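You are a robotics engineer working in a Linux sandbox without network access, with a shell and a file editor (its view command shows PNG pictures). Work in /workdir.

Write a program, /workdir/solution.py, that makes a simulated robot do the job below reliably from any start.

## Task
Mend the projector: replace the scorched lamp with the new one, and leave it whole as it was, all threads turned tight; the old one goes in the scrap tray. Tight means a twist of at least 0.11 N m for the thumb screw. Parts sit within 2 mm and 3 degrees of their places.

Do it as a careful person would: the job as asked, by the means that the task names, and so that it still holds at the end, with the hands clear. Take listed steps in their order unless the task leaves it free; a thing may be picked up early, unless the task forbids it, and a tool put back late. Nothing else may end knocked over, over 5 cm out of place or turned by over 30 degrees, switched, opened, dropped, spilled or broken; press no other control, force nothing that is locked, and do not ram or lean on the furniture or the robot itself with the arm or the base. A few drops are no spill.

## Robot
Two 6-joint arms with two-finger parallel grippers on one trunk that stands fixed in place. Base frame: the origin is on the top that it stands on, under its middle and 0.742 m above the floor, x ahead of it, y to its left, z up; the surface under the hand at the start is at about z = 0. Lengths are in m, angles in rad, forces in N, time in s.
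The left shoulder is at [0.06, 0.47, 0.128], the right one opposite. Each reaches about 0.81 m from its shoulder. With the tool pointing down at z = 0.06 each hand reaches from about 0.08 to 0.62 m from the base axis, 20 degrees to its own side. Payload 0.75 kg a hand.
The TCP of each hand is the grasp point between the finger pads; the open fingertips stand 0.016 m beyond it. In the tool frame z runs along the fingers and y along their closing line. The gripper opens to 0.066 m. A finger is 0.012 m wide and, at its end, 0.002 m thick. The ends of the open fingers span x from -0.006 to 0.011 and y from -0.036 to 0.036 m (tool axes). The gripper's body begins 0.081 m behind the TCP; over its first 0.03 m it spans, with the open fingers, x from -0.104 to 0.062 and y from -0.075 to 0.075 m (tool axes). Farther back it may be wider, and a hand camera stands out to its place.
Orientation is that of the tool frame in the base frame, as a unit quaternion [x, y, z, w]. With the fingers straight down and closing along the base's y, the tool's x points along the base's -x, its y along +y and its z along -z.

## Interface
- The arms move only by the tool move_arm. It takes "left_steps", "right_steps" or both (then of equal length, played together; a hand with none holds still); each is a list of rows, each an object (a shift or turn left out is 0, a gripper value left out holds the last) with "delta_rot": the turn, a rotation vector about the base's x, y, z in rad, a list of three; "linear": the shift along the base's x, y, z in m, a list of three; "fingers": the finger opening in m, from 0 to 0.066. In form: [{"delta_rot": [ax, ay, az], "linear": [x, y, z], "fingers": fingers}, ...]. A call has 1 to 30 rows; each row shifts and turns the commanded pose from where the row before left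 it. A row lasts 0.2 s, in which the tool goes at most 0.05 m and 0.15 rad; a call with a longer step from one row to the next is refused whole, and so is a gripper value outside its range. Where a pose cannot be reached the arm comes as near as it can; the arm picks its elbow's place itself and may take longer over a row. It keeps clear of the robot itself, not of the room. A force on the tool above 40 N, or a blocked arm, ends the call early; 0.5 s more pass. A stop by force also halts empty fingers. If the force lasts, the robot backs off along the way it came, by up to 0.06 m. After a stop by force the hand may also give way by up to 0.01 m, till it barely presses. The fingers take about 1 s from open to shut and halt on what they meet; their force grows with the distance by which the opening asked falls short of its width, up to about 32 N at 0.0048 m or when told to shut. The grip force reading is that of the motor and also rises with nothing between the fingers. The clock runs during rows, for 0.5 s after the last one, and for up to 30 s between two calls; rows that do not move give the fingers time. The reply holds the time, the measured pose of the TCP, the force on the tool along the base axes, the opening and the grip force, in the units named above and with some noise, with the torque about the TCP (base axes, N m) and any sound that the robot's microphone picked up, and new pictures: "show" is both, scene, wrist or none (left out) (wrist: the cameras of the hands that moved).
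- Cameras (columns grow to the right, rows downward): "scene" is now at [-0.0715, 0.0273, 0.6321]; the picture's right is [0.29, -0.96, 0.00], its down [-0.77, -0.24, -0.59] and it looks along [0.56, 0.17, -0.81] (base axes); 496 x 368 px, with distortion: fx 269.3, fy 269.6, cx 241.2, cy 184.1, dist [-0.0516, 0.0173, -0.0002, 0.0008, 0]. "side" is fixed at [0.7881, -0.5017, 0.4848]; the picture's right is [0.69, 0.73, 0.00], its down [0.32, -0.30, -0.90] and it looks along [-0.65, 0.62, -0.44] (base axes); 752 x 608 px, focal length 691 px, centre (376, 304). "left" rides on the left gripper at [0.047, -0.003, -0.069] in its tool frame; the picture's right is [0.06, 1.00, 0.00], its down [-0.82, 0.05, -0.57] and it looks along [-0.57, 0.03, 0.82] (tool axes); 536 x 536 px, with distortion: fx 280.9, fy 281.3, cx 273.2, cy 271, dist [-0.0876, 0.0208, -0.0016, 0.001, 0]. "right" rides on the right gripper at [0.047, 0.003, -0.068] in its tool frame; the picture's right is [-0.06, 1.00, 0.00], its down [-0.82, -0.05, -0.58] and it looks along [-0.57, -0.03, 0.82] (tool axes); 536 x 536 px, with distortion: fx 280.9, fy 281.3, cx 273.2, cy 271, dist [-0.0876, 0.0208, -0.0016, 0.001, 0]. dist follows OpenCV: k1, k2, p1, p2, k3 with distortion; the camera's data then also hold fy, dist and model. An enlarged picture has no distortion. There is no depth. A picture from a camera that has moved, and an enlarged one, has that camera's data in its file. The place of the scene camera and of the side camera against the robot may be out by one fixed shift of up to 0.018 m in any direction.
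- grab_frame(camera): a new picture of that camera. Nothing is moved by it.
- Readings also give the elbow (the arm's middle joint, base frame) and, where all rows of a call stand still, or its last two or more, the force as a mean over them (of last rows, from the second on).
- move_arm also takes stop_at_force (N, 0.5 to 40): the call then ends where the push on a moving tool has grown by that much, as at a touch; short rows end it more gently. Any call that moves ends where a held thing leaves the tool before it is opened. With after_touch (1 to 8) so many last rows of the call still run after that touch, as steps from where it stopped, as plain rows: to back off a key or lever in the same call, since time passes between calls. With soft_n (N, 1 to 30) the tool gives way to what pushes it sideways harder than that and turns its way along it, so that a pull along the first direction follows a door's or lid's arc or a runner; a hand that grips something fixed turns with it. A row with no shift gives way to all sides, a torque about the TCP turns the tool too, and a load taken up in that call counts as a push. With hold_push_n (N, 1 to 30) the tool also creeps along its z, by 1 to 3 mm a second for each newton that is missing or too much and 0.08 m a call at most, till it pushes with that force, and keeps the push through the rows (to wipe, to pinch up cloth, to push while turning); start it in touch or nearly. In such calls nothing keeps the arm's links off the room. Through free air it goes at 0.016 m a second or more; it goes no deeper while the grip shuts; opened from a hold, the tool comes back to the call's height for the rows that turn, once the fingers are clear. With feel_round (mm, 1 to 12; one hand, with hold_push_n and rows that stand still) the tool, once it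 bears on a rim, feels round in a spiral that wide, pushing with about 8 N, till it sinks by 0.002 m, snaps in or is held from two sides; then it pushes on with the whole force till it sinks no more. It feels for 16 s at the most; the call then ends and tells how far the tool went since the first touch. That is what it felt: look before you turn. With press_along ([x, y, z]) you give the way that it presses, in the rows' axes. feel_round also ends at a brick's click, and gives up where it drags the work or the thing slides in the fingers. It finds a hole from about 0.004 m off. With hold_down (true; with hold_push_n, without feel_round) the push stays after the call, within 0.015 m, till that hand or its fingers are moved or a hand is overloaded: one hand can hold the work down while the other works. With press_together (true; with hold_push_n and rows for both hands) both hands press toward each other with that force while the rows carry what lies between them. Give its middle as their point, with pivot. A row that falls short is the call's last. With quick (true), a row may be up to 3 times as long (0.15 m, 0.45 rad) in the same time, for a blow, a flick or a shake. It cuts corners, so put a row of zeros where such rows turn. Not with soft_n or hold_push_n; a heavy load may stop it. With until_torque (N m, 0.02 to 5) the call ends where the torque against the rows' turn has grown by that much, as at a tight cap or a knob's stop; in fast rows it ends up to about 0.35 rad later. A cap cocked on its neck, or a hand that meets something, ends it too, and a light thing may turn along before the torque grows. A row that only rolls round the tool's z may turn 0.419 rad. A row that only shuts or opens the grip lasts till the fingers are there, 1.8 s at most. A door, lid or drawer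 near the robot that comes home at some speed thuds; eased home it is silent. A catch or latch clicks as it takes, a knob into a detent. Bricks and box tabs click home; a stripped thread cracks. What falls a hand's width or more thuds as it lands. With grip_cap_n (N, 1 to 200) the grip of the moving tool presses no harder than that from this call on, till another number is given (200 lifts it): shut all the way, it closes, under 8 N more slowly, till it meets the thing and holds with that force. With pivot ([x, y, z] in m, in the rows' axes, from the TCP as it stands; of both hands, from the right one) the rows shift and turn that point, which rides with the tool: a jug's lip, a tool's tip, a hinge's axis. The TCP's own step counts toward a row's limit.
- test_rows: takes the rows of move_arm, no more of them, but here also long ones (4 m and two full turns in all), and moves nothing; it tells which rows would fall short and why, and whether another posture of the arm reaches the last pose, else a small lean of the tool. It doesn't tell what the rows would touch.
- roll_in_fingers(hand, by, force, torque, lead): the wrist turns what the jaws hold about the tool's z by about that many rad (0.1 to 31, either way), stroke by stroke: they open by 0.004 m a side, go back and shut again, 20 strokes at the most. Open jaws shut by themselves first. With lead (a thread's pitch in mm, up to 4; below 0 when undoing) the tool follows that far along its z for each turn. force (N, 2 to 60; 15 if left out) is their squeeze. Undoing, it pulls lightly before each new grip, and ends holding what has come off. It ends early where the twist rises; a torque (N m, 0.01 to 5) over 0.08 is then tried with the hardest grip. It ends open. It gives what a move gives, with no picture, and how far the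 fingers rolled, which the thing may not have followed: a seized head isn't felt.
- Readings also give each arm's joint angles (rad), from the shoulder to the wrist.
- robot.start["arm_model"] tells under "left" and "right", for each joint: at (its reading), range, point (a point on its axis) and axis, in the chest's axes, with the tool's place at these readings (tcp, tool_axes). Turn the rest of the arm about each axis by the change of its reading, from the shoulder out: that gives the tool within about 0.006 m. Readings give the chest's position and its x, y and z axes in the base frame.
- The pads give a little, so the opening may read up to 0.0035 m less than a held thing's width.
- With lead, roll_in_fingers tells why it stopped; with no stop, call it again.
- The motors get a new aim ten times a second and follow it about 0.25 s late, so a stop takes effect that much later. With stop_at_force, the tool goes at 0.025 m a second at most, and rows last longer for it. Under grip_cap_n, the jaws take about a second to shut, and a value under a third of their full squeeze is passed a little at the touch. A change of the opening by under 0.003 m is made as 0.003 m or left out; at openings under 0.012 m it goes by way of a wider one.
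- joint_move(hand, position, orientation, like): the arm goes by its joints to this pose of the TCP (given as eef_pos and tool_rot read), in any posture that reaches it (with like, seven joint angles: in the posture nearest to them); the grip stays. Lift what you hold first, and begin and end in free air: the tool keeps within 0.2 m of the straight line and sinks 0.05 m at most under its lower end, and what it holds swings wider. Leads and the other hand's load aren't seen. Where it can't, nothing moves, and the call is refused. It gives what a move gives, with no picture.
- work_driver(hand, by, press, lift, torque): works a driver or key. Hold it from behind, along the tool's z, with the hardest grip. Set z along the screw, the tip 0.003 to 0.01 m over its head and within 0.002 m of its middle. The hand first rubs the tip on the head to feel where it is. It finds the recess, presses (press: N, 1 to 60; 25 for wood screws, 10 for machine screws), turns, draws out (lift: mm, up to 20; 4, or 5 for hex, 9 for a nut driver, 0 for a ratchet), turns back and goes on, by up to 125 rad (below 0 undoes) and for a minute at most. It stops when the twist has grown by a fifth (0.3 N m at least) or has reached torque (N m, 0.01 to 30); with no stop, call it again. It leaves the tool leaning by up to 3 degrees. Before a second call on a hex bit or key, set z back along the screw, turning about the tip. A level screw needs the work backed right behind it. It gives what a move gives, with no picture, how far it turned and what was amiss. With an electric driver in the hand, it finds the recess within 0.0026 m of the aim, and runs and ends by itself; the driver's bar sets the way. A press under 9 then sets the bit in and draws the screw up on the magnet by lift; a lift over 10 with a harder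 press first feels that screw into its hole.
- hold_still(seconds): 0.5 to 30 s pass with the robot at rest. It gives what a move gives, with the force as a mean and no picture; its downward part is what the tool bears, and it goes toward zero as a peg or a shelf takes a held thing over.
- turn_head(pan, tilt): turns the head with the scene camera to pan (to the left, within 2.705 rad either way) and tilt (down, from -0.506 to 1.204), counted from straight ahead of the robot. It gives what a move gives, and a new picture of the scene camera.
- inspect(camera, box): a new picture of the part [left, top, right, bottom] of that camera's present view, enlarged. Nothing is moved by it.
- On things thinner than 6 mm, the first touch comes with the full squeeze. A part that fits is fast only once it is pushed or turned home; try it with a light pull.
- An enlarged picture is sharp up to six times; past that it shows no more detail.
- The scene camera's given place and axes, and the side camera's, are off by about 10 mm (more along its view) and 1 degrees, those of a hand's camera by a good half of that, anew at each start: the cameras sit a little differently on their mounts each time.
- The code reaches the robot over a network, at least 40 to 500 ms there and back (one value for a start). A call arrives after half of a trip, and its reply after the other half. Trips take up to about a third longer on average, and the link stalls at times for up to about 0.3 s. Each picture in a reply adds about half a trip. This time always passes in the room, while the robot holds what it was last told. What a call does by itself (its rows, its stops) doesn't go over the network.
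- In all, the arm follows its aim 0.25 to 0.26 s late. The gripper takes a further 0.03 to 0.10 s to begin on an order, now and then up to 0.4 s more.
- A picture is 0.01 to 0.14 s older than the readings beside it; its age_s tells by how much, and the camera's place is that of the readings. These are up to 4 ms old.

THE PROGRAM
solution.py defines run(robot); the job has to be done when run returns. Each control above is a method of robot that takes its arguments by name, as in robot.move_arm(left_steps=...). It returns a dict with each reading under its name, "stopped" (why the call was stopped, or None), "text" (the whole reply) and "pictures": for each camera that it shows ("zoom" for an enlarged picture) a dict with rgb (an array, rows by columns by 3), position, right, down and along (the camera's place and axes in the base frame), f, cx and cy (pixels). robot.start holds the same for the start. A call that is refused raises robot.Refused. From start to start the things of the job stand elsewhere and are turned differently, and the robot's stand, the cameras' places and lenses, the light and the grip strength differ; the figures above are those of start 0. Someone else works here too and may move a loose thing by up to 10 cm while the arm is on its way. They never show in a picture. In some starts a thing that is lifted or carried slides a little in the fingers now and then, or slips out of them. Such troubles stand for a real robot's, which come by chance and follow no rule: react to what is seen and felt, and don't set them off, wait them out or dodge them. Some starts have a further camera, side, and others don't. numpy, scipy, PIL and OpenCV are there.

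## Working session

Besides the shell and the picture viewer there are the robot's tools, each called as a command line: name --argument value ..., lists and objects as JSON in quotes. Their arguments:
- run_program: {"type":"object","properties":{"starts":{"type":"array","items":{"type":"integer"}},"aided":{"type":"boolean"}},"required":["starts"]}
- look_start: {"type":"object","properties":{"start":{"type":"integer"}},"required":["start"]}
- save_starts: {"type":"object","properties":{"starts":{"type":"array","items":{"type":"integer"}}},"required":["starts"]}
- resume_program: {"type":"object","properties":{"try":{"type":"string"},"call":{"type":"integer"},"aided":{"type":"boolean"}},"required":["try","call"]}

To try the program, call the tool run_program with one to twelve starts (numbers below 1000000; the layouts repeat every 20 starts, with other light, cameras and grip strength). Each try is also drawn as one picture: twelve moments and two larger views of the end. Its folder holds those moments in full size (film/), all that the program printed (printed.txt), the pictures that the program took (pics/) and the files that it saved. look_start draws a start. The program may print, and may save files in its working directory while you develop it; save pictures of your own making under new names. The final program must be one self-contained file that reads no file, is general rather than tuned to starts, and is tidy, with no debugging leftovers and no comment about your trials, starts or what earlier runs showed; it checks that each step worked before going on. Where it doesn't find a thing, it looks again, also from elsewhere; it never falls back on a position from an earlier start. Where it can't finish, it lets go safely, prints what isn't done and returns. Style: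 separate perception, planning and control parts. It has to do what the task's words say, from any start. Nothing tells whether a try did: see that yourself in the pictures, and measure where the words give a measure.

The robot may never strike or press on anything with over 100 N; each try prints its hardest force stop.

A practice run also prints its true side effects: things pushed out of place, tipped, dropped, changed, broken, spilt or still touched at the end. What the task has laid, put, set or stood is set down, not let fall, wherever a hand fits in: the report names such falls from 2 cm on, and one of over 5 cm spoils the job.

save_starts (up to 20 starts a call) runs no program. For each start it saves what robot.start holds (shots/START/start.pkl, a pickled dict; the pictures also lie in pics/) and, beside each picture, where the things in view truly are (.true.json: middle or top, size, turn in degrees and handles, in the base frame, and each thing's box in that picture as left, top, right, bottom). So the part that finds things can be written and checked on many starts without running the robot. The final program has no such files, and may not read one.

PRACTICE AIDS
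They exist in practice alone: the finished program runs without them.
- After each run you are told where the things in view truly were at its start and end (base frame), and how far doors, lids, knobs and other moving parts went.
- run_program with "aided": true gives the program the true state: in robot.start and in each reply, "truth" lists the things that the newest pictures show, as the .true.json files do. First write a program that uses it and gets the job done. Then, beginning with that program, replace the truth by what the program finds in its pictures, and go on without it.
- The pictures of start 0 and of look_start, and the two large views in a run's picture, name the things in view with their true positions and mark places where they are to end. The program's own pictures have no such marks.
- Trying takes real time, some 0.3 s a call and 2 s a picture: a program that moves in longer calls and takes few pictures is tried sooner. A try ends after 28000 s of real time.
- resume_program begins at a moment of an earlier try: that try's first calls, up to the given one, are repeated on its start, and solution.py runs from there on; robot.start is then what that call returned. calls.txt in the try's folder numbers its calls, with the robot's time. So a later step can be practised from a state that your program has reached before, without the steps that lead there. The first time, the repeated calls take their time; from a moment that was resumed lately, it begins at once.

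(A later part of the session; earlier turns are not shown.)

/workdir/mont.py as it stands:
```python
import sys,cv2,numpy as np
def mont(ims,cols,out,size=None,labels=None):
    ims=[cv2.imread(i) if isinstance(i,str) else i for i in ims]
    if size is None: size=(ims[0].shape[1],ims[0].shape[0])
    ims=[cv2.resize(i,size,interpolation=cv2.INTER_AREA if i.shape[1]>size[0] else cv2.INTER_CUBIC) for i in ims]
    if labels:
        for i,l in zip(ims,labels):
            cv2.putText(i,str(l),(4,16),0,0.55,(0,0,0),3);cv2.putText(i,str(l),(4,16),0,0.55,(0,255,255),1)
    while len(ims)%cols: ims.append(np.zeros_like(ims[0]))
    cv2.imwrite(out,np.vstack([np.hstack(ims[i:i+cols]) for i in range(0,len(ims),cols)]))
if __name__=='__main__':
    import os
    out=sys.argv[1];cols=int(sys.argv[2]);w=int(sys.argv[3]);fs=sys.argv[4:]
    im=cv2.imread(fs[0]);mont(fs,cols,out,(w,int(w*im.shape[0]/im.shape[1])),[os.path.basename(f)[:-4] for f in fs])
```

```bash
cd /workdir && cat src/g_job.py; cat devtail.py; cat build.py
```

```text
# ----------------------------------------------------------------------------------------------
# The workplace: where things are, kept up to date by looking
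# ----------------------------------------------------------------------------------------------

class Thing:
    """A rigid thing. Its pose is kept against its base: an arm, another thing, or None for the table."""

    def __init__(self, name, shape, points=None, blocks=None):
        self.name, self.shape, self.points = name, shape, points
        self.blocks = (blocks or shape).bare()
        self.base = self.local = None

    @property
    def known(self):
        return self.local is not None and (not isinstance(self.base, Thing) or self.base.known)

    @property
    def pose(self):
        return self.local if self.base is None else self.base.pose @ self.local

    def put(self, where, base=None):
        self.base, self.local = base, where if base is None else inv(base.pose) @ where

    def forget(self):
        self.base = self.local = None


class Workplace:
    """The robot's parts and the job's things."""

    def __init__(self, robot):
        self.left, self.right = self.arms = Arm(robot, "left"), Arm(robot, "right")
        self.head = Head(robot)
        self.stand = stand([arm.kinematics.shoulder for arm in self.arms])
        self.projector = Thing("projector", Shape(PROJECTOR, BAY), blocks=CASE_BLOCKS)
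        self.tray = Thing("tray", TRAY, blocks=TRAY_WALLS)
        self.cover = Thing("cover", COVER, COVER_POINTS)
        self.new_lamp = Thing("new lamp", NEW_LAMP, LAMP_POINTS)
        self.old_lamp = Thing("old lamp", OLD_LAMP, LAMP_POINTS)
        self.screws = {side: Thing(f"{name} screw", SCREW) for side, name in ((1, "left"), (-1, "right"))}
        for side, screw in self.screws.items():
            screw.base, screw.local = self.cover, shift(0, side * SCREW_Y, SCREW_HOME - SCREW_NECK)
        self.cover.base, self.cover.local = self.projector, np.eye(4)
        self.old_lamp.base, self.old_lamp.local = self.projector, shift(z=LAMP_HOME)
        self.things = [self.projector, self.tray, self.cover, self.new_lamp, self.old_lamp, *self.screws.values()]

    def blocks(self, *left_out):
        """What may hide a thing from a camera."""
        return Shape(*[thing.blocks.placed(thing.pose) for thing in self.things if thing.known and thing not in left_out])

    def obstacles(self, arm, *left_out):
        """What an arm has to keep clear of."""
        carried = [thing for thing in self.things if arm.load is not None and arm.load in (thing, thing.base)]
        around = surroundings(self.projector.pose) if self.projector.known else Shape()
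        others = [other.links() for other in self.arms if other is not arm]
        return Shape(TABLE, self.stand, around, self.blocks(self.projector, *carried, *left_out), *others)

    def rest(self, arm):
        """Take an empty hand out of the way."""
        goal = shift(0.33, arm.kinematics.shoulder[1], 0.25) @ turn(Y * np.pi)
        if arm.load is None and np.any(arm.miss(goal) > 0.1):
            arm.travel(goal, self.obstacles(arm))

    def detect(self, thing, view, closer):
        """Search a whole view for a thing; tells whether it is there."""
        if thing is self.projector:
            where = find_projector(view)
        elif thing is self.tray:
            where = find_tray(view)
        elif thing is self.cover:
            where = find_cover(view, closer, self.projector.pose)
        else:
            where = find_lamp(view, closer, self.projector.pose, thing.shape)
        if where is not None:
            self.lay(thing, where)
        return where is not None

    def lay(self, thing, where):
        """Note that a loose thing lies at a pose."""
        on_projector = thing is not self.projector and over_case(self.projector.pose, where[:3, 3])
        thing.put(where, self.projector if on_projector else None)

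    def survey(self, thing):
        """Find a thing with the head's camera."""
        for arm in self.arms:
            self.rest(arm)
        masked = [thing] + [other for other in self.things if thing in (other.base, getattr(other.base, "base", None))]
        robot = Shape(self.stand, *[arm.links() for arm in self.arms])
        if not any(self.detect(thing, view, self.head.zoom) for view in self.head.views(Shape(robot, self.blocks(*masked)))):
            raise Trouble(f"the {thing.name} is nowhere to be seen")

    def spot(self, arm, picture, thing, reach=0.015):
        """Fit a thing in a hand's picture near its known place; tells whether it is there."""
        view = arm.view(picture, self.blocks(thing))
        fit = track(view, thing.shape, thing.pose, reach)
        if not fit.good(0.5):
            return False
        if thing is self.projector:
            thing.put(arm.learn(fit.pose, levelled(thing.pose, TOP), (0.0015, 0.008, 0.008, 0.02)))
        elif thing.base is None:
            height = lamp_height(upward_axis(fit.pose)) if thing.points is LAMP_POINTS else 0.0
            thing.put(arm.learn(fit.pose, levelled(fit.pose, height), (0.003, 0.015, 0.015, 1.0)))
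        else:
            thing.put(fit.pose, thing.base)
        return True

    def sight(self, arm, *things, reach=0.015):
        """Look at things with a hand's camera, and at the projector if one of them is on it."""
        picture = arm.picture()
        if self.projector not in things and any(thing.base is self.projector for thing in things):
            self.spot(arm, picture, self.projector, reach)
        for thing in things:
            if not self.spot(arm, picture, thing, reach):
                raise Trouble(f"the {thing.name} is not where it should be")
        return picture

    def visit(self, arm, thing):
        """Bring an empty hand over a thing and look at it; search for it if it is not at its last place."""
        for attempt in range(3):
            if not thing.known or attempt == 2:
                self.survey(thing)
            top = thing.pose[:3, 3] * [1, 1, 0] + Z * max(thing.pose[2, 3] + 0.02, 0.07 + 0.05 * (thing.base is not None))
            lookout = arm.planner.lookout(top, arm.opening, self.obstacles(arm))
            if lookout is None:
                raise Trouble(f"the {arm.name} hand cannot get over the {thing.name}")
            arm.travel(lookout, self.obstacles(arm))
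            picture = arm.picture()
            arm.calibrate(picture)
            if thing.base is self.projector and not self.spot(arm, picture, self.projector, 0.04):
                self.survey(self.projector)
            elif self.spot(arm, picture, thing, 0.04):
                return
            elif not self.detect(thing, arm.view(picture, self.blocks(thing)), lambda view, *_: view):
                self.survey(thing)
        raise Trouble(f"the {thing.name} cannot be made out")


# ----------------------------------------------------------------------------------------------
# The job
# ----------------------------------------------------------------------------------------------

class Job(Workplace):
    """The steps of the repair. Each one looks first, so that it can be begun again after a mishap."""

    PARKING = shift(CASE[0] * MM, CASE[3] * MM, LIP) @ turn(-Z * np.pi / 4) @ shift(0.037)
    HEAD_WIDTH = 0.0215
    TIGHT = 0.2        # the twist to reach, well over the 0.11 N m asked for, since its reading is rough

    def steps(self):
        return [("find the projector", self.find_projector),
                ("stand the new lamp up", self.stand_new_lamp),
                ("undo the left screw", lambda: self.undo_screw(1)),
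                ("undo the right screw", lambda: self.undo_screw(-1)),
                ("take the cover off", self.open_bay),
                ("put the old lamp in the tray", self.scrap_old_lamp),
                ("put the new lamp in", self.fit_new_lamp),
                ("put the cover back", self.close_bay),
                ("tighten the left screw", lambda: self.tighten_screw(1)),
                ("tighten the right screw", lambda: self.tighten_screw(-1)),
                ("take the hands clear", self.clear_hands)]

    def find_projector(self):
        self.survey(self.projector)
        from_afar = self.projector.pose
        self.visit(self.left, self.projector)
        error = gap(from_afar, self.projector.pose)[:3]
        if np.linalg.norm(error) < 0.045:
            self.head.error = pose(at=error)

    def clear_hands(self):
        for arm in self.arms:
            self.rest(arm)

    def choose(self, arm):
        """Make room for an arm to work."""
        self.rest(self.right if arm is self.left else self.left)
        return arm

    def pick(self, arm, thing, grasp):
        """Come in on a thing step by step, looking, and grip it."""
        planned = thing.pose
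        arm.open(grasp.opening)
        arm.travel(planned @ grasp.pose @ shift(z=-0.045), self.obstacles(arm))
        for back, within in ((0.035, arm.ROUGH), (0.02, arm.ROUGH), (0.0, arm.FINE)):
            self.sight(arm, thing, reach=0.02)
            if np.linalg.norm(gap(planned, thing.pose) * [1, 1, 1, 0.07, 0.07, 0.07]) > 0.022:
                raise Trouble(f"the {thing.name} has been moved")
            arm.settle(thing.pose @ grasp.pose @ shift(z=-back), within)
        arm.close(grasp.width)
        thing.put(thing.pose, arm)
        arm.load = thing

    def release(self, arm, opening):
        """Let the load go where it rests, and draw the hand back."""
        thing = arm.load
        arm.ease()
        arm.open(opening)
        self.lay(thing, thing.pose)
        arm.move(arm.pose @ shift(z=-0.04))

    def carry(self, arm, place):
        """Bring the load to a pose."""
        arm.travel(place @ inv(arm.load.local), self.obstacles(arm))

    def set_down(self, arm, place, opening):
        """Lower the load from just over a place till it rests there, and let go."""
        arm.settle(shift(z=0.012) @ place @ inv(arm.load.local), arm.ROUGH)
        if not arm.touch_down(place @ inv(arm.load.local)):
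            raise Trouble(f"the {arm.load.name} finds nothing to rest on")
        self.release(arm, opening)

    def tab_grasp(self, arm):
        grasp = bay_grasp(arm.planner, self.projector.pose, 0.013, 0.075, arm.side)
        if grasp is None:
            raise Trouble(f"the {arm.name} hand does not reach the bay")
        return grasp

    def stand_new_lamp(self):
        """Get the new lamp upright on the table, turned so that its tab can be taken for the bay."""
        arm, lamp = self.choose(self.left), self.new_lamp
        for _ in range(5):
            self.visit(arm, lamp)
            planner = LampPlanner(arm.planner, self.obstacles(arm, lamp), self.tab_grasp(arm))
            if planner.ready(lamp.pose):
                return
            move = planner.next_move(lamp.pose)
            if move is None:
                raise Trouble("the new lamp cannot be gripped where it lies")
            grasp, place = move
            self.pick(arm, lamp, grasp)
            self.carry(arm, shift(z=0.02) @ place)
            self.sight(arm, lamp)
            self.set_down(arm, place, grasp.opening)
        raise Trouble("the new lamp does not stand")

    def screw_arm(self, side):
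        """The arm nearer to a screw, with its hand open over it."""
        screw = self.screws[side]
        arm = self.choose(min(self.arms, key=lambda arm: np.linalg.norm(arm.kinematics.shoulder - screw.pose[:3, 3])))
        arm.open(0.036)
        self.visit(arm, self.cover)
        arm.travel(self.over_screw(arm, side, 0.05), self.obstacles(arm))
        return arm

    def over_screw(self, arm, side, height):
        """The hand's pose upright over a screw's insert, turned as it is now."""
        return self.projector.pose @ shift(0, side * SCREW_Y, height) @ pose(levelled(inv(self.projector.pose) @ arm.pose, 0)[:3, :3])

    def screw_height(self, arm, side):
        """Look at a screw that stands in its insert; gives the height of its top over the projector's."""
        screw, picture = self.screws[side], self.sight(arm, self.projector)
        view = arm.view(picture, self.blocks(screw))
        insert = self.projector.pose @ shift(0, side * SCREW_Y)
        fit = search([view], SCREW, [insert @ shift(z=z) for z in (-0.002, 0.0005, 0.003)],
                     [0.0003, 0.0003, 0.004, 0.01, 0.01, 0.001], 0)
        if not fit.good(0.5, 12):
            raise Trouble(f"the {screw.name} does not stand in its insert")
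        screw.put(fit.pose, self.cover)
        return (inv(insert) @ fit.pose)[2, 3] + SCREW_NECK

    def wind_back(self, arm, side, sense):
        """Turn the open hand back for a stroke in that sense; gives the screw's height."""
        if not arm.roll(-sense * arm.room_to_roll(-sense), until_torque=0.15):
            raise Trouble("a finger catches beside the screw")
        return self.screw_height(arm, side)

    def grip_screw(self, arm, side, height, squeeze):
        if (inv(self.projector.pose) @ arm.pose)[2, 3] > height + 0.015:
            arm.settle(self.over_screw(arm, side, height + 0.022), arm.ROUGH)
            self.sight(arm, self.projector)
        arm.settle(self.over_screw(arm, side, height + 0.005), (1 * MM, 1.5 * MM, 0.02))
        arm.centre()
        arm.close(self.HEAD_WIDTH, squeeze)

    def leave_screw(self, arm):
        arm.ease()
        arm.open(0.036)
        arm.move(arm.pose @ shift(z=-0.03))

    def undo_screw(self, side):
        """Turn a screw out till it rises no more; it stays in the cover."""
        arm = self.screw_arm(side)
        heights, squeeze = [], 20
        for _ in range(16):
            heights.append(self.wind_back(arm, side, -1))
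            stalled = len(heights) > 2 and heights[-1] - heights[-3] < 0.6 * MM
            if stalled and heights[-1] > 0.024:
                return self.leave_screw(arm)
            squeeze = 200 if stalled else squeeze
            self.grip_screw(arm, side, heights[-1], squeeze)
            arm.roll(-arm.room_to_roll(-1))
            arm.open(0.036)
        raise Trouble("the screw does not come loose")

    def tighten_screw(self, side):
        """Run a screw in till its head bears, then pull it tight in small turns."""
        arm = self.screw_arm(side)
        bears = False
        for _ in range(16):
            height = self.wind_back(arm, side, 1)
            self.grip_screw(arm, side, height, 25 if bears else 15)
            if bears and height < SCREW_HOME + 0.0015:
                for _ in range(30):
                    arm.roll(0.05)
                    if arm.twist > self.TIGHT:
                        arm.roll(-0.03)
                        return self.leave_screw(arm)
            else:
                arm.push(-2 * Z)
            bears = not arm.roll(arm.room_to_roll(1), until_torque=0.12)
            arm.centre()
            arm.open(0.036)
        raise Trouble("the screw does not get tight")

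    def pick_cover(self, arm):
        if arm.load is not self.cover:
            self.visit(arm, self.cover)
            grasp = bay_grasp(arm.planner, self.projector.pose, 0.014, 0.03, arm.side)
            self.pick(arm, self.cover, grasp)
        arm.move(shift(z=max(0.0, 0.022 - (inv(self.projector.pose) @ self.cover.pose)[2, 3])) @ arm.pose, 0.005)
        for side, screw in self.screws.items():
            screw.local = shift(0, side * SCREW_Y, SCREW_HOME - SCREW_NECK)

    def open_bay(self):
        """Lay the cover on the projector's corner, where its screws hang free."""
        arm = self.choose(self.left)
        self.pick_cover(arm)
        self.carry(arm, shift(z=0.02) @ self.projector.pose @ self.PARKING)
        self.spot(arm, self.sight(arm, self.cover), self.projector)
        self.set_down(arm, self.projector.pose @ self.PARKING, 0.028)
        self.sight(arm, self.cover)

    def scrap_old_lamp(self):
        arm, lamp = self.choose(self.right), self.old_lamp
        self.survey(self.tray)
        self.visit(arm, lamp)
        self.pick(arm, lamp, self.tab_grasp(arm))
        seated = arm.pose
        for force in range(4, 40, 4):
            arm.push(force * Z)
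            if arm.pose[2, 3] > seated[2, 3] + 0.003:
                break
        arm.move(shift(z=0.092) @ seated, 0.005)
        self.carry(arm, self.tray_place(0.05))
        self.sight(arm, lamp, self.tray, reach=0.03)
        self.set_down(arm, self.tray_place(0.0), 0.028)
        self.sight(arm, lamp)

    def tray_place(self, rise):
        return pose(levelled(self.old_lamp.pose, 0)[:3, :3], self.tray.pose[:3, 3] + Z * (TRAY_FLOOR + lamp_height(Z) + rise))

    def fit_new_lamp(self):
        arm, lamp = self.choose(self.left), self.new_lamp
        self.stand_new_lamp()
        self.pick(arm, lamp, self.tab_grasp(arm))

        def goal(foot):
            return self.projector.pose @ shift(z=foot + lamp_height(Z)) @ inv(lamp.local)

        arm.travel(goal(0.016), self.obstacles(arm))
        for foot in (0.012, 0.005, 0.004):
            self.sight(arm, lamp, self.projector)
            arm.settle(goal(foot), arm.FINE, apply(lamp.local, -lamp_height(Z) * Z))
        for foot in (-0.01, -0.04, LAMP_HOME - lamp_height(Z) + 0.005):
            arm.move(goal(foot), 0.004)
            if arm.miss(goal(foot))[1] > 0.005:
                raise Trouble("the new lamp catches in the bay")
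            self.sight(arm, lamp, self.projector)
        arm.heard = ""
        for force in range(4, 40, 4):
            if not arm.push(-force * Z) or "snap" in arm.heard:
                break
        self.release(arm, 0.028)
        self.sight(arm, lamp)

    def close_bay(self):
        arm, cover = self.choose(self.left), self.cover
        self.pick_cover(arm)
        self.carry(arm, shift(z=0.022) @ self.projector.pose)
        for height in (0.018, 0.014, 0.013):
            self.sight(arm, cover, self.projector)
            arm.settle(self.projector.pose @ shift(z=height) @ inv(cover.local), arm.FINE)
        arm.move(self.projector.pose @ shift(z=-0.002) @ inv(cover.local), 0.002, touching=True)
        self.release(arm, 0.028)
        self.sight(arm, cover)

    def recover(self):
        """After a mishap: open the empty hands and lift them."""
        for arm in self.arms:
            arm.ease()
            if arm.load is None and arm.pose[2, 3] < 0.2:
                arm.open(min(0.066, max(arm.opening + 0.008, 0.028)))
                arm.move(arm.pose @ shift(z=-0.035))


def run(robot):
    job = Job(robot)
    steps = job.steps()
    for k, (name, step) in enumerate(steps):
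        for _ in range(4):
            try:
                step()
                break
            except (Trouble, robot.Refused) as trouble:
                print(f"{name}: {trouble}")
            try:
                job.recover()
            except (Trouble, robot.Refused) as trouble:
                print(f"{name}: {trouble}")
        else:
            print("Not done:", "; ".join(name for name, _ in steps[k:]))
            return
    print("The projector is mended.")

# ===================== DEV ONLY =====================
import sys as _sys, pickle as _pickle, time as _time, os as _os, json as _json, traceback as _tb
_sys.path.insert(0,'/workdir')
from dev import draw as _draw
np.set_printoptions(precision=4,suppress=True,linewidth=190)
CFG=__CFG__
class _Log:
    def __init__(s,robot,n=0): s._r=robot;s.n=n;s.start=robot.start;s.Refused=robot.Refused;s.t=robot.start.get('t',0);s.last=robot.start
    def __getattr__(s,k):
        f=getattr(s._r,k)
        def g(**a):
            r=f(**a);s.n+=1;s.last=r;s.t=r.get('t',s.t)
            _pickle.dump((s.n,k,a,{x:y for x,y in r.items() if x not in('pictures','text','truth')}),open('log.pkl','ab'))
            odd={x:y for x,y in r.items() if y is not None and not x.startswith(('left_','right_','chest','head')) and x not in('text','t','pictures','truth','arm_model','taken') and 'stopped in' not in x and 'joints allow' not in x and 'so far' not in x}
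            if odd and k!='inspect': _p('   !',k,str(odd)[:230])
            return r
        return g
_R=[None]
def _p(*a): print(f'{_R[0].n:4d} {_R[0].t:5.0f}',*a,flush=True)
def _f6(g): return f'{(g[:3]*1e3).round(1)}{np.degrees(g[3:]).round(1)}'.replace('  ',' ')
def _wrap(cls,name,after=None,before=None):
    f=getattr(cls,name)
    def g(self,*a,**k):
        b=before(self,*a,**k) if before else None
        r=f(self,*a,**k)
        if after: after(self,r,b,*a,**k)
        return r
    setattr(cls,name,g)
_FITS=[];_track=track
def track(view,shape,where,reach,*a,**k):
    f=_track(view,shape,where,reach,*a,**k);_FITS.append((view,shape,f,where));return f
def _spot(self,r,b,arm,picture,thing,*a,**k):
    view,shape,f,where=_FITS[-1];del _FITS[:]
    quiet=thing is self.projector and f.share>.8 and np.abs(gap(where,f.pose)[:3]).max()<.002 and not CFG.get('loud')
    if not quiet: _p('  spot',arm.name[0],thing.name,r,f'{f.share:.2f}/{int(f.count)}','d',_f6(gap(where,f.pose)),'dq',np.degrees(arm.kinematics.offsets).round(1),('local '+_f6(gap(np.eye(4),thing.local))) if thing.base is self.projector else '')
    if f.share<.7 or CFG.get('loud'):
        cv2.imwrite(f'fit_{_R[0].n:04d}_{thing.name.replace(" ","")}.jpg',_draw(view,shape,f.pose,2,gamma=.7))
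    _pickle.dump((_R[0].n,arm.name,thing.name,view.camera,where,f.pose,f.share,f.count,arm.pose,arm.opening,view.obstacles.blocks),open('fits.pkl','ab'))
_wrap(Workplace,'spot',_spot)
_wrap(Workplace,'detect',lambda s,r,b,thing,*a:_p('  detect',thing.name,r,_f6(gap(np.eye(4),thing.pose)) if r else '',f'{_time.process_time()-b:.1f}s'),lambda *a:_time.process_time())
_wrap(Arm,'settle',lambda s,r,b,target,within,focus=(0,0,0):(_R[0].n-b>3 or np.any(s.miss(target,focus)>within)) and _p('  settle',_R[0].n-b,(s.miss(target,focus)*1e3).round(1)),lambda *a,**k:_R[0].n)
_wrap(Arm,'travel',lambda s,r,b,goal,o:_p('  travel',s.name[0],goal[:3,3].round(3),'miss',(s.miss(goal)*1e3).round(1),f'{_R[0].t-b:.0f}s'),lambda *a:_R[0].t)
_wrap(Arm,'push',lambda s,r,b,force:abs(force[2])>3 and _p('  push',force[2],r,'moved',_f6(gap(b,s.pose)),'F',_R[0].last[s.name+'_wrist_force'],s.opening),lambda s,f:s.pose)
_wrap(Arm,'touch_down',lambda s,r,b,e,*a,**k:_p('  touch',r,_f6(gap(e,s.pose))))
_wrap(Arm,'close',lambda s,r,b,w,*a:abs(w-.0215)>1e-4 and _p('  closed',w,s.opening))
_wrap(Arm,'calibrate',lambda s,r,b,p:s.mount is not b and _p('  mount',s.name[0],round(s.mount_share,2),_f6(gap(b,s.mount))),lambda s,p:s.mount)
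_wrap(Job,'screw_height',lambda s,r,b,arm,side:_p('  screw',side,round(r*1e3,2)))
_wrap(Arm,'roll',lambda s,r,b,angle,**k:(abs(angle)<.06 or not r) and _p('  roll',round(angle,2),r,round(s.twist,3)))
_wrap(Job,'pick',None,lambda s,arm,t,g:_p(' pick',t.name,g.width,'lean',round(np.degrees(g.lean(t.pose))),_f6(gap(np.eye(4),t.pose))))
class _Pk(_pickle.Pickler):
    def persistent_id(s,o): return 'robot' if o is _R[0] else ('cls:'+o.__name__ if isinstance(o,type) and globals().get(o.__name__) is o and o.__module__==__name__ else ('glob:'+_G[id(o)] if id(o) in _G else None))
class _Un(_pickle.Unpickler):
    def persistent_load(s,k): return _R[0] if k=='robot' else globals()[k.split(':')[1]]
_G={id(v):k for k,v in globals().items() if k.isupper() and isinstance(v,(Shape,np.ndarray))}
def _recover(self):
    if CFG.get('halt',1): raise SystemExit
_wrap(Job,'recover',None,_recover)
def _dump(job,k):
    for a in job.arms: a.heard=a.heard[-500:]
    _Pk(open(f'state_{k}.pkl','wb')).dump((_R[0].n,job))
_steps=Job.steps
def _logged(self):
    def one(k,name,step):
        def g():
            _p('STEP',k,name);_dump(self,f'{k}_{_R[0].n}')
            if k==CFG.get('stop'): raise SystemExit
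            if CFG.get('hook'): exec(CFG['hook'],globals(),dict(job=self,k=k))
            step()
        return name,g
    return [one(k,*s) for k,s in enumerate(_steps(self)) if k>=CFG.get('first',0) and k not in CFG.get('skip',())]
Job.steps=_logged
_run=run
def run(robot):
    _R[0]=robot=_Log(robot)
    if CFG.get('state'):
        robot.n,job=_Un(open(CFG['state'],'rb')).load()
        cls=Job
        class _Same(cls):
            def __new__(c,robot): return job
        globals()['Job']=_Same
    try: _run(robot)
    except SystemExit: pass
    _p('END cpu',round(_time.process_time()))
import sys,glob
s=''.join(open(f).read() for f in sorted(glob.glob('/workdir/src/*.py')))
if len(sys.argv)>1:
    cfg=eval('dict('+sys.argv[1]+')')
    if 'state' in cfg:
        cfg['state']=glob.glob('/workdir/runs/'+cfg['state']+'*')[0]; cfg.setdefault('first',int(cfg['state'].split('state_')[1].split('_')[0]));print(cfg['state'])
    if 'hook' in cfg: cfg['hook']=open(cfg['hook']).read()
    s+=open('/workdir/devtail.py').read().replace('__CFG__',repr(cfg))
open('/workdir/solution.py','w').write(s);compile(s,'solution.py','exec');print(len(s.splitlines()),'lines')
```

```bash
cd /workdir && ls runs/021_start0 | head -80; ls runs/021_start0/pics | tail -40; tail -70 runs/021_start0/printed.txt; cat dev.py
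```

```text
calls.txt
film
film.png
fit_0013_newlamp.jpg
fit_0015_newlamp.jpg
fit_0017_newlamp.jpg
fit_0030_newlamp.jpg
fit_0035_newlamp.jpg
fit_0037_newlamp.jpg
fit_0039_newlamp.jpg
fit_0049_newlamp.jpg
fit_0051_newlamp.jpg
fit_0054_newlamp.jpg
fit_0085_newlamp.jpg
fit_0091_newlamp.jpg
fit_0299_projector.jpg
fit_0307_projector.jpg
fit_0312_oldlamp.jpg
fit_0315_oldlamp.jpg
fit_0317_oldlamp.jpg
fit_0319_oldlamp.jpg
fit_0381_newlamp.jpg
fit_0389_newlamp.jpg
fit_0393_projector.jpg
fit_0395_projector.jpg
fit_0397_projector.jpg
fits.pkl
log.pkl
pics
printed.txt
solution.py
state_0_0.pkl
state_1_28.pkl
state_1_49.pkl
state_1_5.pkl
state_1_52.pkl
state_2_100.pkl
state_3_185.pkl
state_4_278.pkl
state_5_307.pkl
state_6_341.pkl
state_7_389.pkl
state_8_423.pkl
state_8_431.pkl
state_8_440.pkl
state_8_449.pkl
425_left.json
425_left.png
427_left.json
427_left.png
429_left.json
429_left.png
437_left.json
437_left.png
440_left.json
440_left.png
442_left.json
442_left.png
444_left.json
444_left.png
446_left.json
446_left.png
452_left.json
452_left.png
459_left.json
459_left.png
462_left.json
462_left.png
473_left.json
473_left.png
476_left.json
476_left.png
479_left.json
479_left.png
485_left.json
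485_left.png
488_left.json
488_left.png
495_left.json
495_left.png
498_left.json
498_left.png
504_left.json
504_left.png
507_left.json
507_left.png
 343   666   travel l [0.332 0.548 0.175] miss [ 1.2  6.8 20.6] 3s
 344   666   spot l new lamp True 0.86/284 d [-1.6 -1.9 -1.7][-0.9 0.2 0.2] dq [ 2.2  0.1  0.5 -4.6 -2.4 -1.2] 
 344   666  pick new lamp 0.012 lean 8 [331.5 546.5 53.8][ -0.3  0.1 -117.3]
 346   676   travel l [0.336 0.544 0.12 ] miss [ 2.2  0.8 41.7] 10s
 347   676   spot l new lamp True 0.83/296 d [-0.1 -0.2 -0. ][-0.3 -0.5 -0.3] dq [ 2.2  0.1  0.4 -4.6 -2.4 -1.2] 
 349   678   spot l new lamp True 0.80/261 d [-0.2 -0.2 -0.4][ 0.1 -0.1 0.1] dq [ 2.2  0.1  0.4 -4.6 -2.4 -1.2] 
 351   680   spot l new lamp True 0.82/260 d [ 0. -0.4 0.1][-0.3 -0.2 -0.1] dq [ 2.2  0.1  0.4 -4.6 -2.3 -1.2] 
 354   684   closed 0.012 0.0114
 357   702   travel l [0.273 0.043 0.201] miss [ 1.3  7.8 38.8] 18s
 358   702   spot l new lamp True 0.72/176 d [-0.6 -0.4 0.8][-3.7 -0.5 0.1] dq [ 2.2  0.1  0.4 -4.6 -2.3 -1.2] 
 358   702   spot l projector True 0.89/90 d [-1.8 6.8 1.8][0.2 0.7 0.2] dq [ 2.2  0.3  0.3 -4.7 -2.4 -1.3] 
 365   712   settle 7 [1.  0.2 2.8]
 366   712   spot l new lamp True 0.76/187 d [ 0.1 0. -1. ][ 3.4 0.3 -0. ] dq [ 2.2  0.3  0.3 -4.7 -2.4 -1.3] 
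 371   719   settle 5 [0.6 0.4 5.4]
 372   719   spot l new lamp True 0.70/171 d [-0.1 0.  1. ][-3.4 -0.2 0. ] dq [ 2.2  0.3  0.3 -4.7 -2.4 -1.3] 
 377   726   spot l new lamp True 0.74/179 d [-0.  0. -0.1][-0. -0.1 -0. ] dq [ 2.2  0.3  0.3 -4.7 -2.4 -1.3] 
 379   729   spot l new lamp True 0.79/192 d [ 0. -0.2 -0.2][-0.1 -0.  0.2] dq [ 2.2  0.3  0.3 -4.7 -2.4 -1.3] 
 381   733   spot l new lamp True 0.68/167 d [ 0.1 -0.5 -0.7][ 1.  0.3 -0.1] dq [ 2.1  0.3  0.3 -4.7 -2.4 -1.2] 
 382   736   push -4.0 True moved [ 0.2 0.9 -3.3][ 0.1 -0.2 -0.1] F [1.7, -6.4, 0.1] 0.0114
 383   737   push -8.0 True moved [-0.2 0.3 -1.8][-0.1 -0.1 -0. ] F [4.9, -12.8, 12.9] 0.0114
 384   738   push -12.0 True moved [-0.1 0.1 -0.1][-0.3 -0.2 -0. ] F [3.6, -10.5, 16.4] 0.0114
 385   740    ! move_arm {'heard': 'snap'}
 385   740   push -16.0 True moved [ 0.3 -0.5 -1. ][-0.3 -0.2 0.1] F [5.6, -12.2, 16.2] 0.0114
 389   744   spot l new lamp True 0.67/188 d [ 0.3 -0.6 0.6][-0.9 0.6 0. ] dq [ 2.1  0.3  0.3 -4.7 -2.5 -1.2] local [ 0.1  0.2 -25.1][-0.8 0.4 -0. ]
 389   744 STEP 7 put the cover back
 390   749   travel l [0.228 0.219 0.23 ] miss [ 1.8  7.3 19.5] 4s
 391   749   spot l projector True 0.97/273 d [ 4.6 1.1 -0.3][-0.3 0.6 -0.1] dq [ 2.1  0.3  0.3 -4.8 -2.5 -1.2] 
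 391   749   spot l cover True 0.88/337 d [-4.3 -2.  2.2][ 0.3 -0.5 0.3] dq [ 2.1  0.3  0.3 -4.8 -2.5 -1.2] local [-47.9 168.1  4.2][ 0.3 -0.5 -44.7]
 391   749  pick cover 0.012 lean 8 [229.5 218.8 111.1][ 0.1 -0.3 -44.7]
 392   755   travel l [0.233 0.222 0.178] miss [ 1.3  0.7 22.6] 6s
 393   755   spot l projector False 0.12/0 d [-0.1 -0.6 0.9][ 0. -0. -5.7] dq [ 2.1  0.3  0.3 -4.8 -2.5 -1.2] 
 393   755   spot l cover True 0.93/246 d [-0.7 0.7 -0. ][ 0.1 0.1 -0. ] dq [ 2.1  0.3  0.3 -4.8 -2.5 -1.2] local [-48.6 168.8  4.2][ 0.3 -0.4 -44.8]
 395   757   spot l projector False 0.00/0 d [0. 0. 0.][0. 0. 0.] dq [ 2.1  0.3  0.3 -4.8 -2.5 -1.2] 
 395   757   spot l cover True 0.95/235 d [-0.5 -0.2 -0. ][-0.1 0. -0. ] dq [ 2.1  0.3  0.3 -4.8 -2.5 -1.2] local [-49.1 168.7  4.2][ 0.2 -0.4 -44.8]
 397   759   spot l projector False 0.00/0 d [0. 0. 0.][0. 0. 0.] dq [ 2.1  0.3  0.3 -4.8 -2.5 -1.2] 
 397   759   spot l cover True 0.96/207 d [ 0.1 -0.  0.4][-0.1 -0.1 -0.1] dq [ 2.1  0.3  0.3 -4.8 -2.5 -1.2] local [-49. 168.7  4.6][ 0.2 -0.5 -44.8]
 400   764   closed 0.012 0.011
 402   769   travel l [0.278 0.05  0.149] miss [ 3.1  4.4 23.5] 4s
 403   769   spot l cover True 0.84/135 d [ 0.3 -0.1 -0.3][-0.1 0.2 -0.1] dq [ 2.1  0.3  0.3 -4.8 -2.5 -1.2] 
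 403   769   spot l projector True 1.00/38 d [-4.3 -1.2 0.4][ 0. -0.  0.1] dq [ 2.1  0.3  0.3 -4.8 -2.5 -1.3] 
 409   778   settle 6 [0.5 0.5 9.1]
 410   778   spot l cover True 0.90/145 d [ 0. -0. -0.1][ 0.1 0. -0. ] dq [ 2.1  0.3  0.3 -4.8 -2.5 -1.3] 
 413   781   spot l cover True 0.91/146 d [-0. 0. 0.][ 0. -0.1 -0. ] dq [ 2.1  0.3  0.3 -4.8 -2.5 -1.3] 
 413   781   spot l projector True 1.00/67 d [ 3.3 -0.5 1.2][-0.1 3.2 0.1] dq [ 2.1  0.3  0.3 -4.8 -2.5 -1.3] 
 418   788   settle 5 [0.3 0.7 5. ]
 422   796    ! move_arm {'heard': 'thud'}
 423   796   spot l projector True 0.98/107 d [-3.5 0.3 -2.1][ 0.6 -3.3 0.1] dq [ 2.1  0.3  0.3 -4.8 -2.6 -1.3] 
 423   796   spot l cover True 0.99/269 d [ 2.  2. -2.9][-0.  0.1 -0. ] dq [ 2.1  0.3  0.3 -4.8 -2.6 -1.3] local [-0. -0.1 -0.4][-0.3 -0.1 -0.2]
 423   796 STEP 8 tighten the left screw
 425   800   travel l [0.274 0.049 0.227] miss [ 0.2  0.8 18.3] 3s
 426   800   spot l cover True 1.00/379 d [-0.  0.1 -0.8][ 0.1 -0.7 -0. ] dq [ 2.2  0.4  0.2 -4.9 -2.7 -1.2] local [-0. -0. -1.2][-0.2 -0.8 -0.2]
 427   804   travel l [0.275 0.104 0.158] miss [1.4 0.5 5.4] 4s
tighten the left screw: the left screw does not stand in its insert
 431   810 STEP 8 tighten the left screw
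 434   822   travel l [0.275 0.05  0.226] miss [ 2.6  8.7 30. ] 10s
 435   822   spot l cover True 1.00/374 d [ 0. -0.  0.1][-0. -0. 0.] dq [ 2.1  0.4  0.2 -4.9 -2.6 -1.3] local [-0. -0. -1.1][-0.2 -0.9 -0.2]
 436   825   travel l [0.275 0.104 0.158] miss [1.6 1.7 5.4] 3s
tighten the left screw: the left screw does not stand in its insert
 440   831 STEP 8 tighten the left screw
 443   843   travel l [0.275 0.05  0.225] miss [ 2.5 10.4 31.4] 10s
 444   843   spot l cover True 1.00/373 d [-0. -0.  0.1][0. 0. 0.] dq [ 2.1  0.4  0.2 -4.9 -2.6 -1.3] local [-0.1 -0.1 -1.1][-0.2 -0.9 -0.2]
 445   846   travel l [0.276 0.104 0.158] miss [1.9 2.1 7.2] 3s
tighten the left screw: the left screw does not stand in its insert
 449   852 STEP 8 tighten the left screw
 452   864   travel l [0.275 0.05  0.226] miss [ 2.9  8.7 29. ] 10s
 453   864   spot l cover True 1.00/375 d [ 0.  0. -0.1][-0. -0.1 -0. ] dq [ 2.1  0.5  0.2 -4.9 -2.6 -1.3] local [-0. -0.1 -1.2][-0.2 -0.9 -0.2]
 454   867   travel l [0.276 0.104 0.158] miss [2.3 0.6 3.3] 3s
tighten the left screw: the left screw does not stand in its insert
Not done: tighten the left screw; tighten the right screw; take the hands clear
 458   873 END cpu 31
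import sys,json,glob,pickle,os
sys.path.insert(0,'/workdir')
import numpy as np, cv2
from mont import mont
np.set_printoptions(precision=4,suppress=True,linewidth=170)
def loadpic(f):
    f=f[:-4] if f.endswith('.png') else f
    d=json.load(open(f+'.json'))
    d={k:(np.array(v) if isinstance(v,list) else v) for k,v in d.items()}
    d['rgb']=cv2.imread(f+'.png')[:,:,::-1].copy()
    return d
def grid(im,x0,y0,res,step=10):
    """im: rectified picture, column = x0+u*res (mm), row = y0+v*res"""
    im=im.copy();ov=im.copy()
    h,w=im.shape[:2]
    for k in range(-400,401,step):
        u=int(round((k-x0)/res));v=int(round((k-y0)/res))
        if 0<=u<w: cv2.line(ov,(u,0),(u,h),(255,0,255),1);cv2.putText(im,str(k),(u+1,10),0,.35,(0,0,255),1);cv2.putText(ov,str(k),(u+1,10),0,.35,(0,0,255),1)
        if 0<=v<h: cv2.line(ov,(0,v),(w,v),(255,0,255),1);cv2.putText(im,str(k),(0,v-1),0,.35,(0,0,255),1);cv2.putText(ov,str(k),(0,v-1),0,.35,(0,0,255),1)
    return cv2.addWeighted(im,.75,ov,.25,0)
def load(*names):
    import inspect
    g=inspect.stack()[1].frame.f_globals
    fs=sorted(glob.glob('/workdir/src/*.py'))
    for f in fs:
        if not names or os.path.basename(f)[0] in names[0]:
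            exec(compile(open(f).read(),f,'exec'),g)
def draw(view,shape,where,scale=2,crop=None,gamma=1.0,im=None):
    idx,px,n=view.outline(shape,where)
    if im is None:
        im=(255*(view.picture.rgb[:,:,::-1]/255.)**gamma).astype('u1')
        im=cv2.resize(im,None,fx=scale,fy=scale,interpolation=cv2.INTER_CUBIC)
    if len(idx):
        m,w=view.offsets(shape.channel[idx],px,n,2)
        for p,mm,ww in zip(px,m,w):
            q=((p+.5)*scale-.5)*8
            cv2.circle(im,(int(q[0]),int(q[1])),8,(0,255,0) if abs(mm)<.8 and ww>.5 else (0,0,255),-1,cv2.LINE_AA,3)
    if crop is not None:
        x0,y0,x1,y1=[int(c*scale) for c in crop];im=im[y0:y1,x0:x1]
    return im
def bundle(make,params,obs,refine,slack,rounds=4,prior=3.0,reach=2,fixed=()):
    """make(params,ob)->Shape; obs: list of dict(views=[(view,ob_extra)],pose). Returns params."""
    names=[k for k in params if k not in fixed];params=dict(params)
    for it in range(rounds):
        H=np.eye(len(names))/prior**2;b=np.zeros(len(names));cache={};res=[]
        for ob in obs:
            A=[];B=[];M=[];W=[]
            for view,extra in ob['views']:
                if extra not in cache:
                    s0=make(params,extra);D=[]
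                    for k in names:
                        s1=make({**params,k:params[k]+1e-3},extra)
                        D.append((s1.edges[:,0]-s0.edges[:,0])/1e-3 if s1.edges.shape==s0.edges.shape else 0*s0.edges[:,0])
                    cache[extra]=s0,np.array(D)
                s0,D=cache[extra];where=ob['pose']
                idx,px,n=view.outline(s0,where)
                if len(idx)==0: continue
                m,w=view.offsets(s0.channel[idx],px,n,reach)
                P=s0.edges[idx,0]
                pull=np.stack([np.sum((view.pixels((P+1e-5*a)@where[:3,:3].T+where[:3,3])-px)*n,1)/1e-5 for a in np.eye(3)],1)
                A.append(np.c_[pull,np.cross(P,pull)]);B.append(np.einsum('knj,nj->nk',D[:,idx],pull));M.append(m);W.append(w/(1+(m/(.25*reach))**2))
            A,B,M,W=map(np.concatenate,(A,B,M,W))
            Haa=A.T@(A*W[:,None])+np.diag(1/np.asarray(ob.get('slack',slack))**2);Hab=A.T@(B*W[:,None]);ba=A.T@(W*M)
            Hi=np.linalg.inv(Haa)
            H+=B.T@(B*W[:,None])-Hab.T@Hi@Hab;b+=B.T@(W*M)-Hab.T@Hi@ba
            ob['_']=Hi,Hab,ba;res.append(np.sqrt((W*M*M).sum()/W.sum()))
        d=np.linalg.solve(H,b)
        for k,x in zip(names,d): params[k]+=x
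        for ob in obs:
            Hi,Hab,ba=ob['_'];s=Hi@(ba-Hab@d);T=np.eye(4);T[:3,:3]=cv2.Rodrigues(s[3:])[0];T[:3,3]=s[:3];ob['pose']=ob['pose']@T
    sd=np.sqrt(np.diag(np.linalg.inv(H)))*.5
    print('rms',np.round(np.mean(res),3),' '.join(f'{k}={params[k]:.2f}({s:.2f})' for k,s in zip(names,sd)))
    return params
```

View /workdir/start0/pics/000_scene.png

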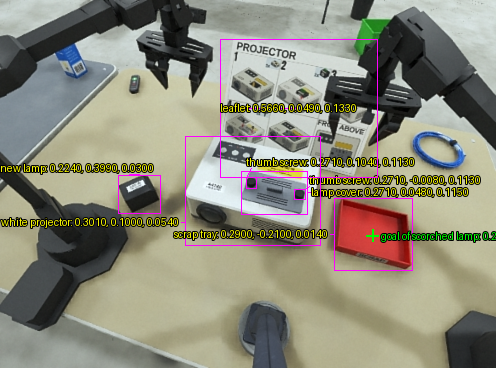

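```bash
cd /workdir && python3 mont.py v/m.png 3 536 runs/021_start0/pics/437_left.png runs/021_start0/pics/452_left.png runs/021_start0/pics/462_left.png runs/021_start0/pics/473_left.png runs/021_start0/pics/476_left.png runs/021_start0/pics/440_left.png
```

```text
(no output)
```

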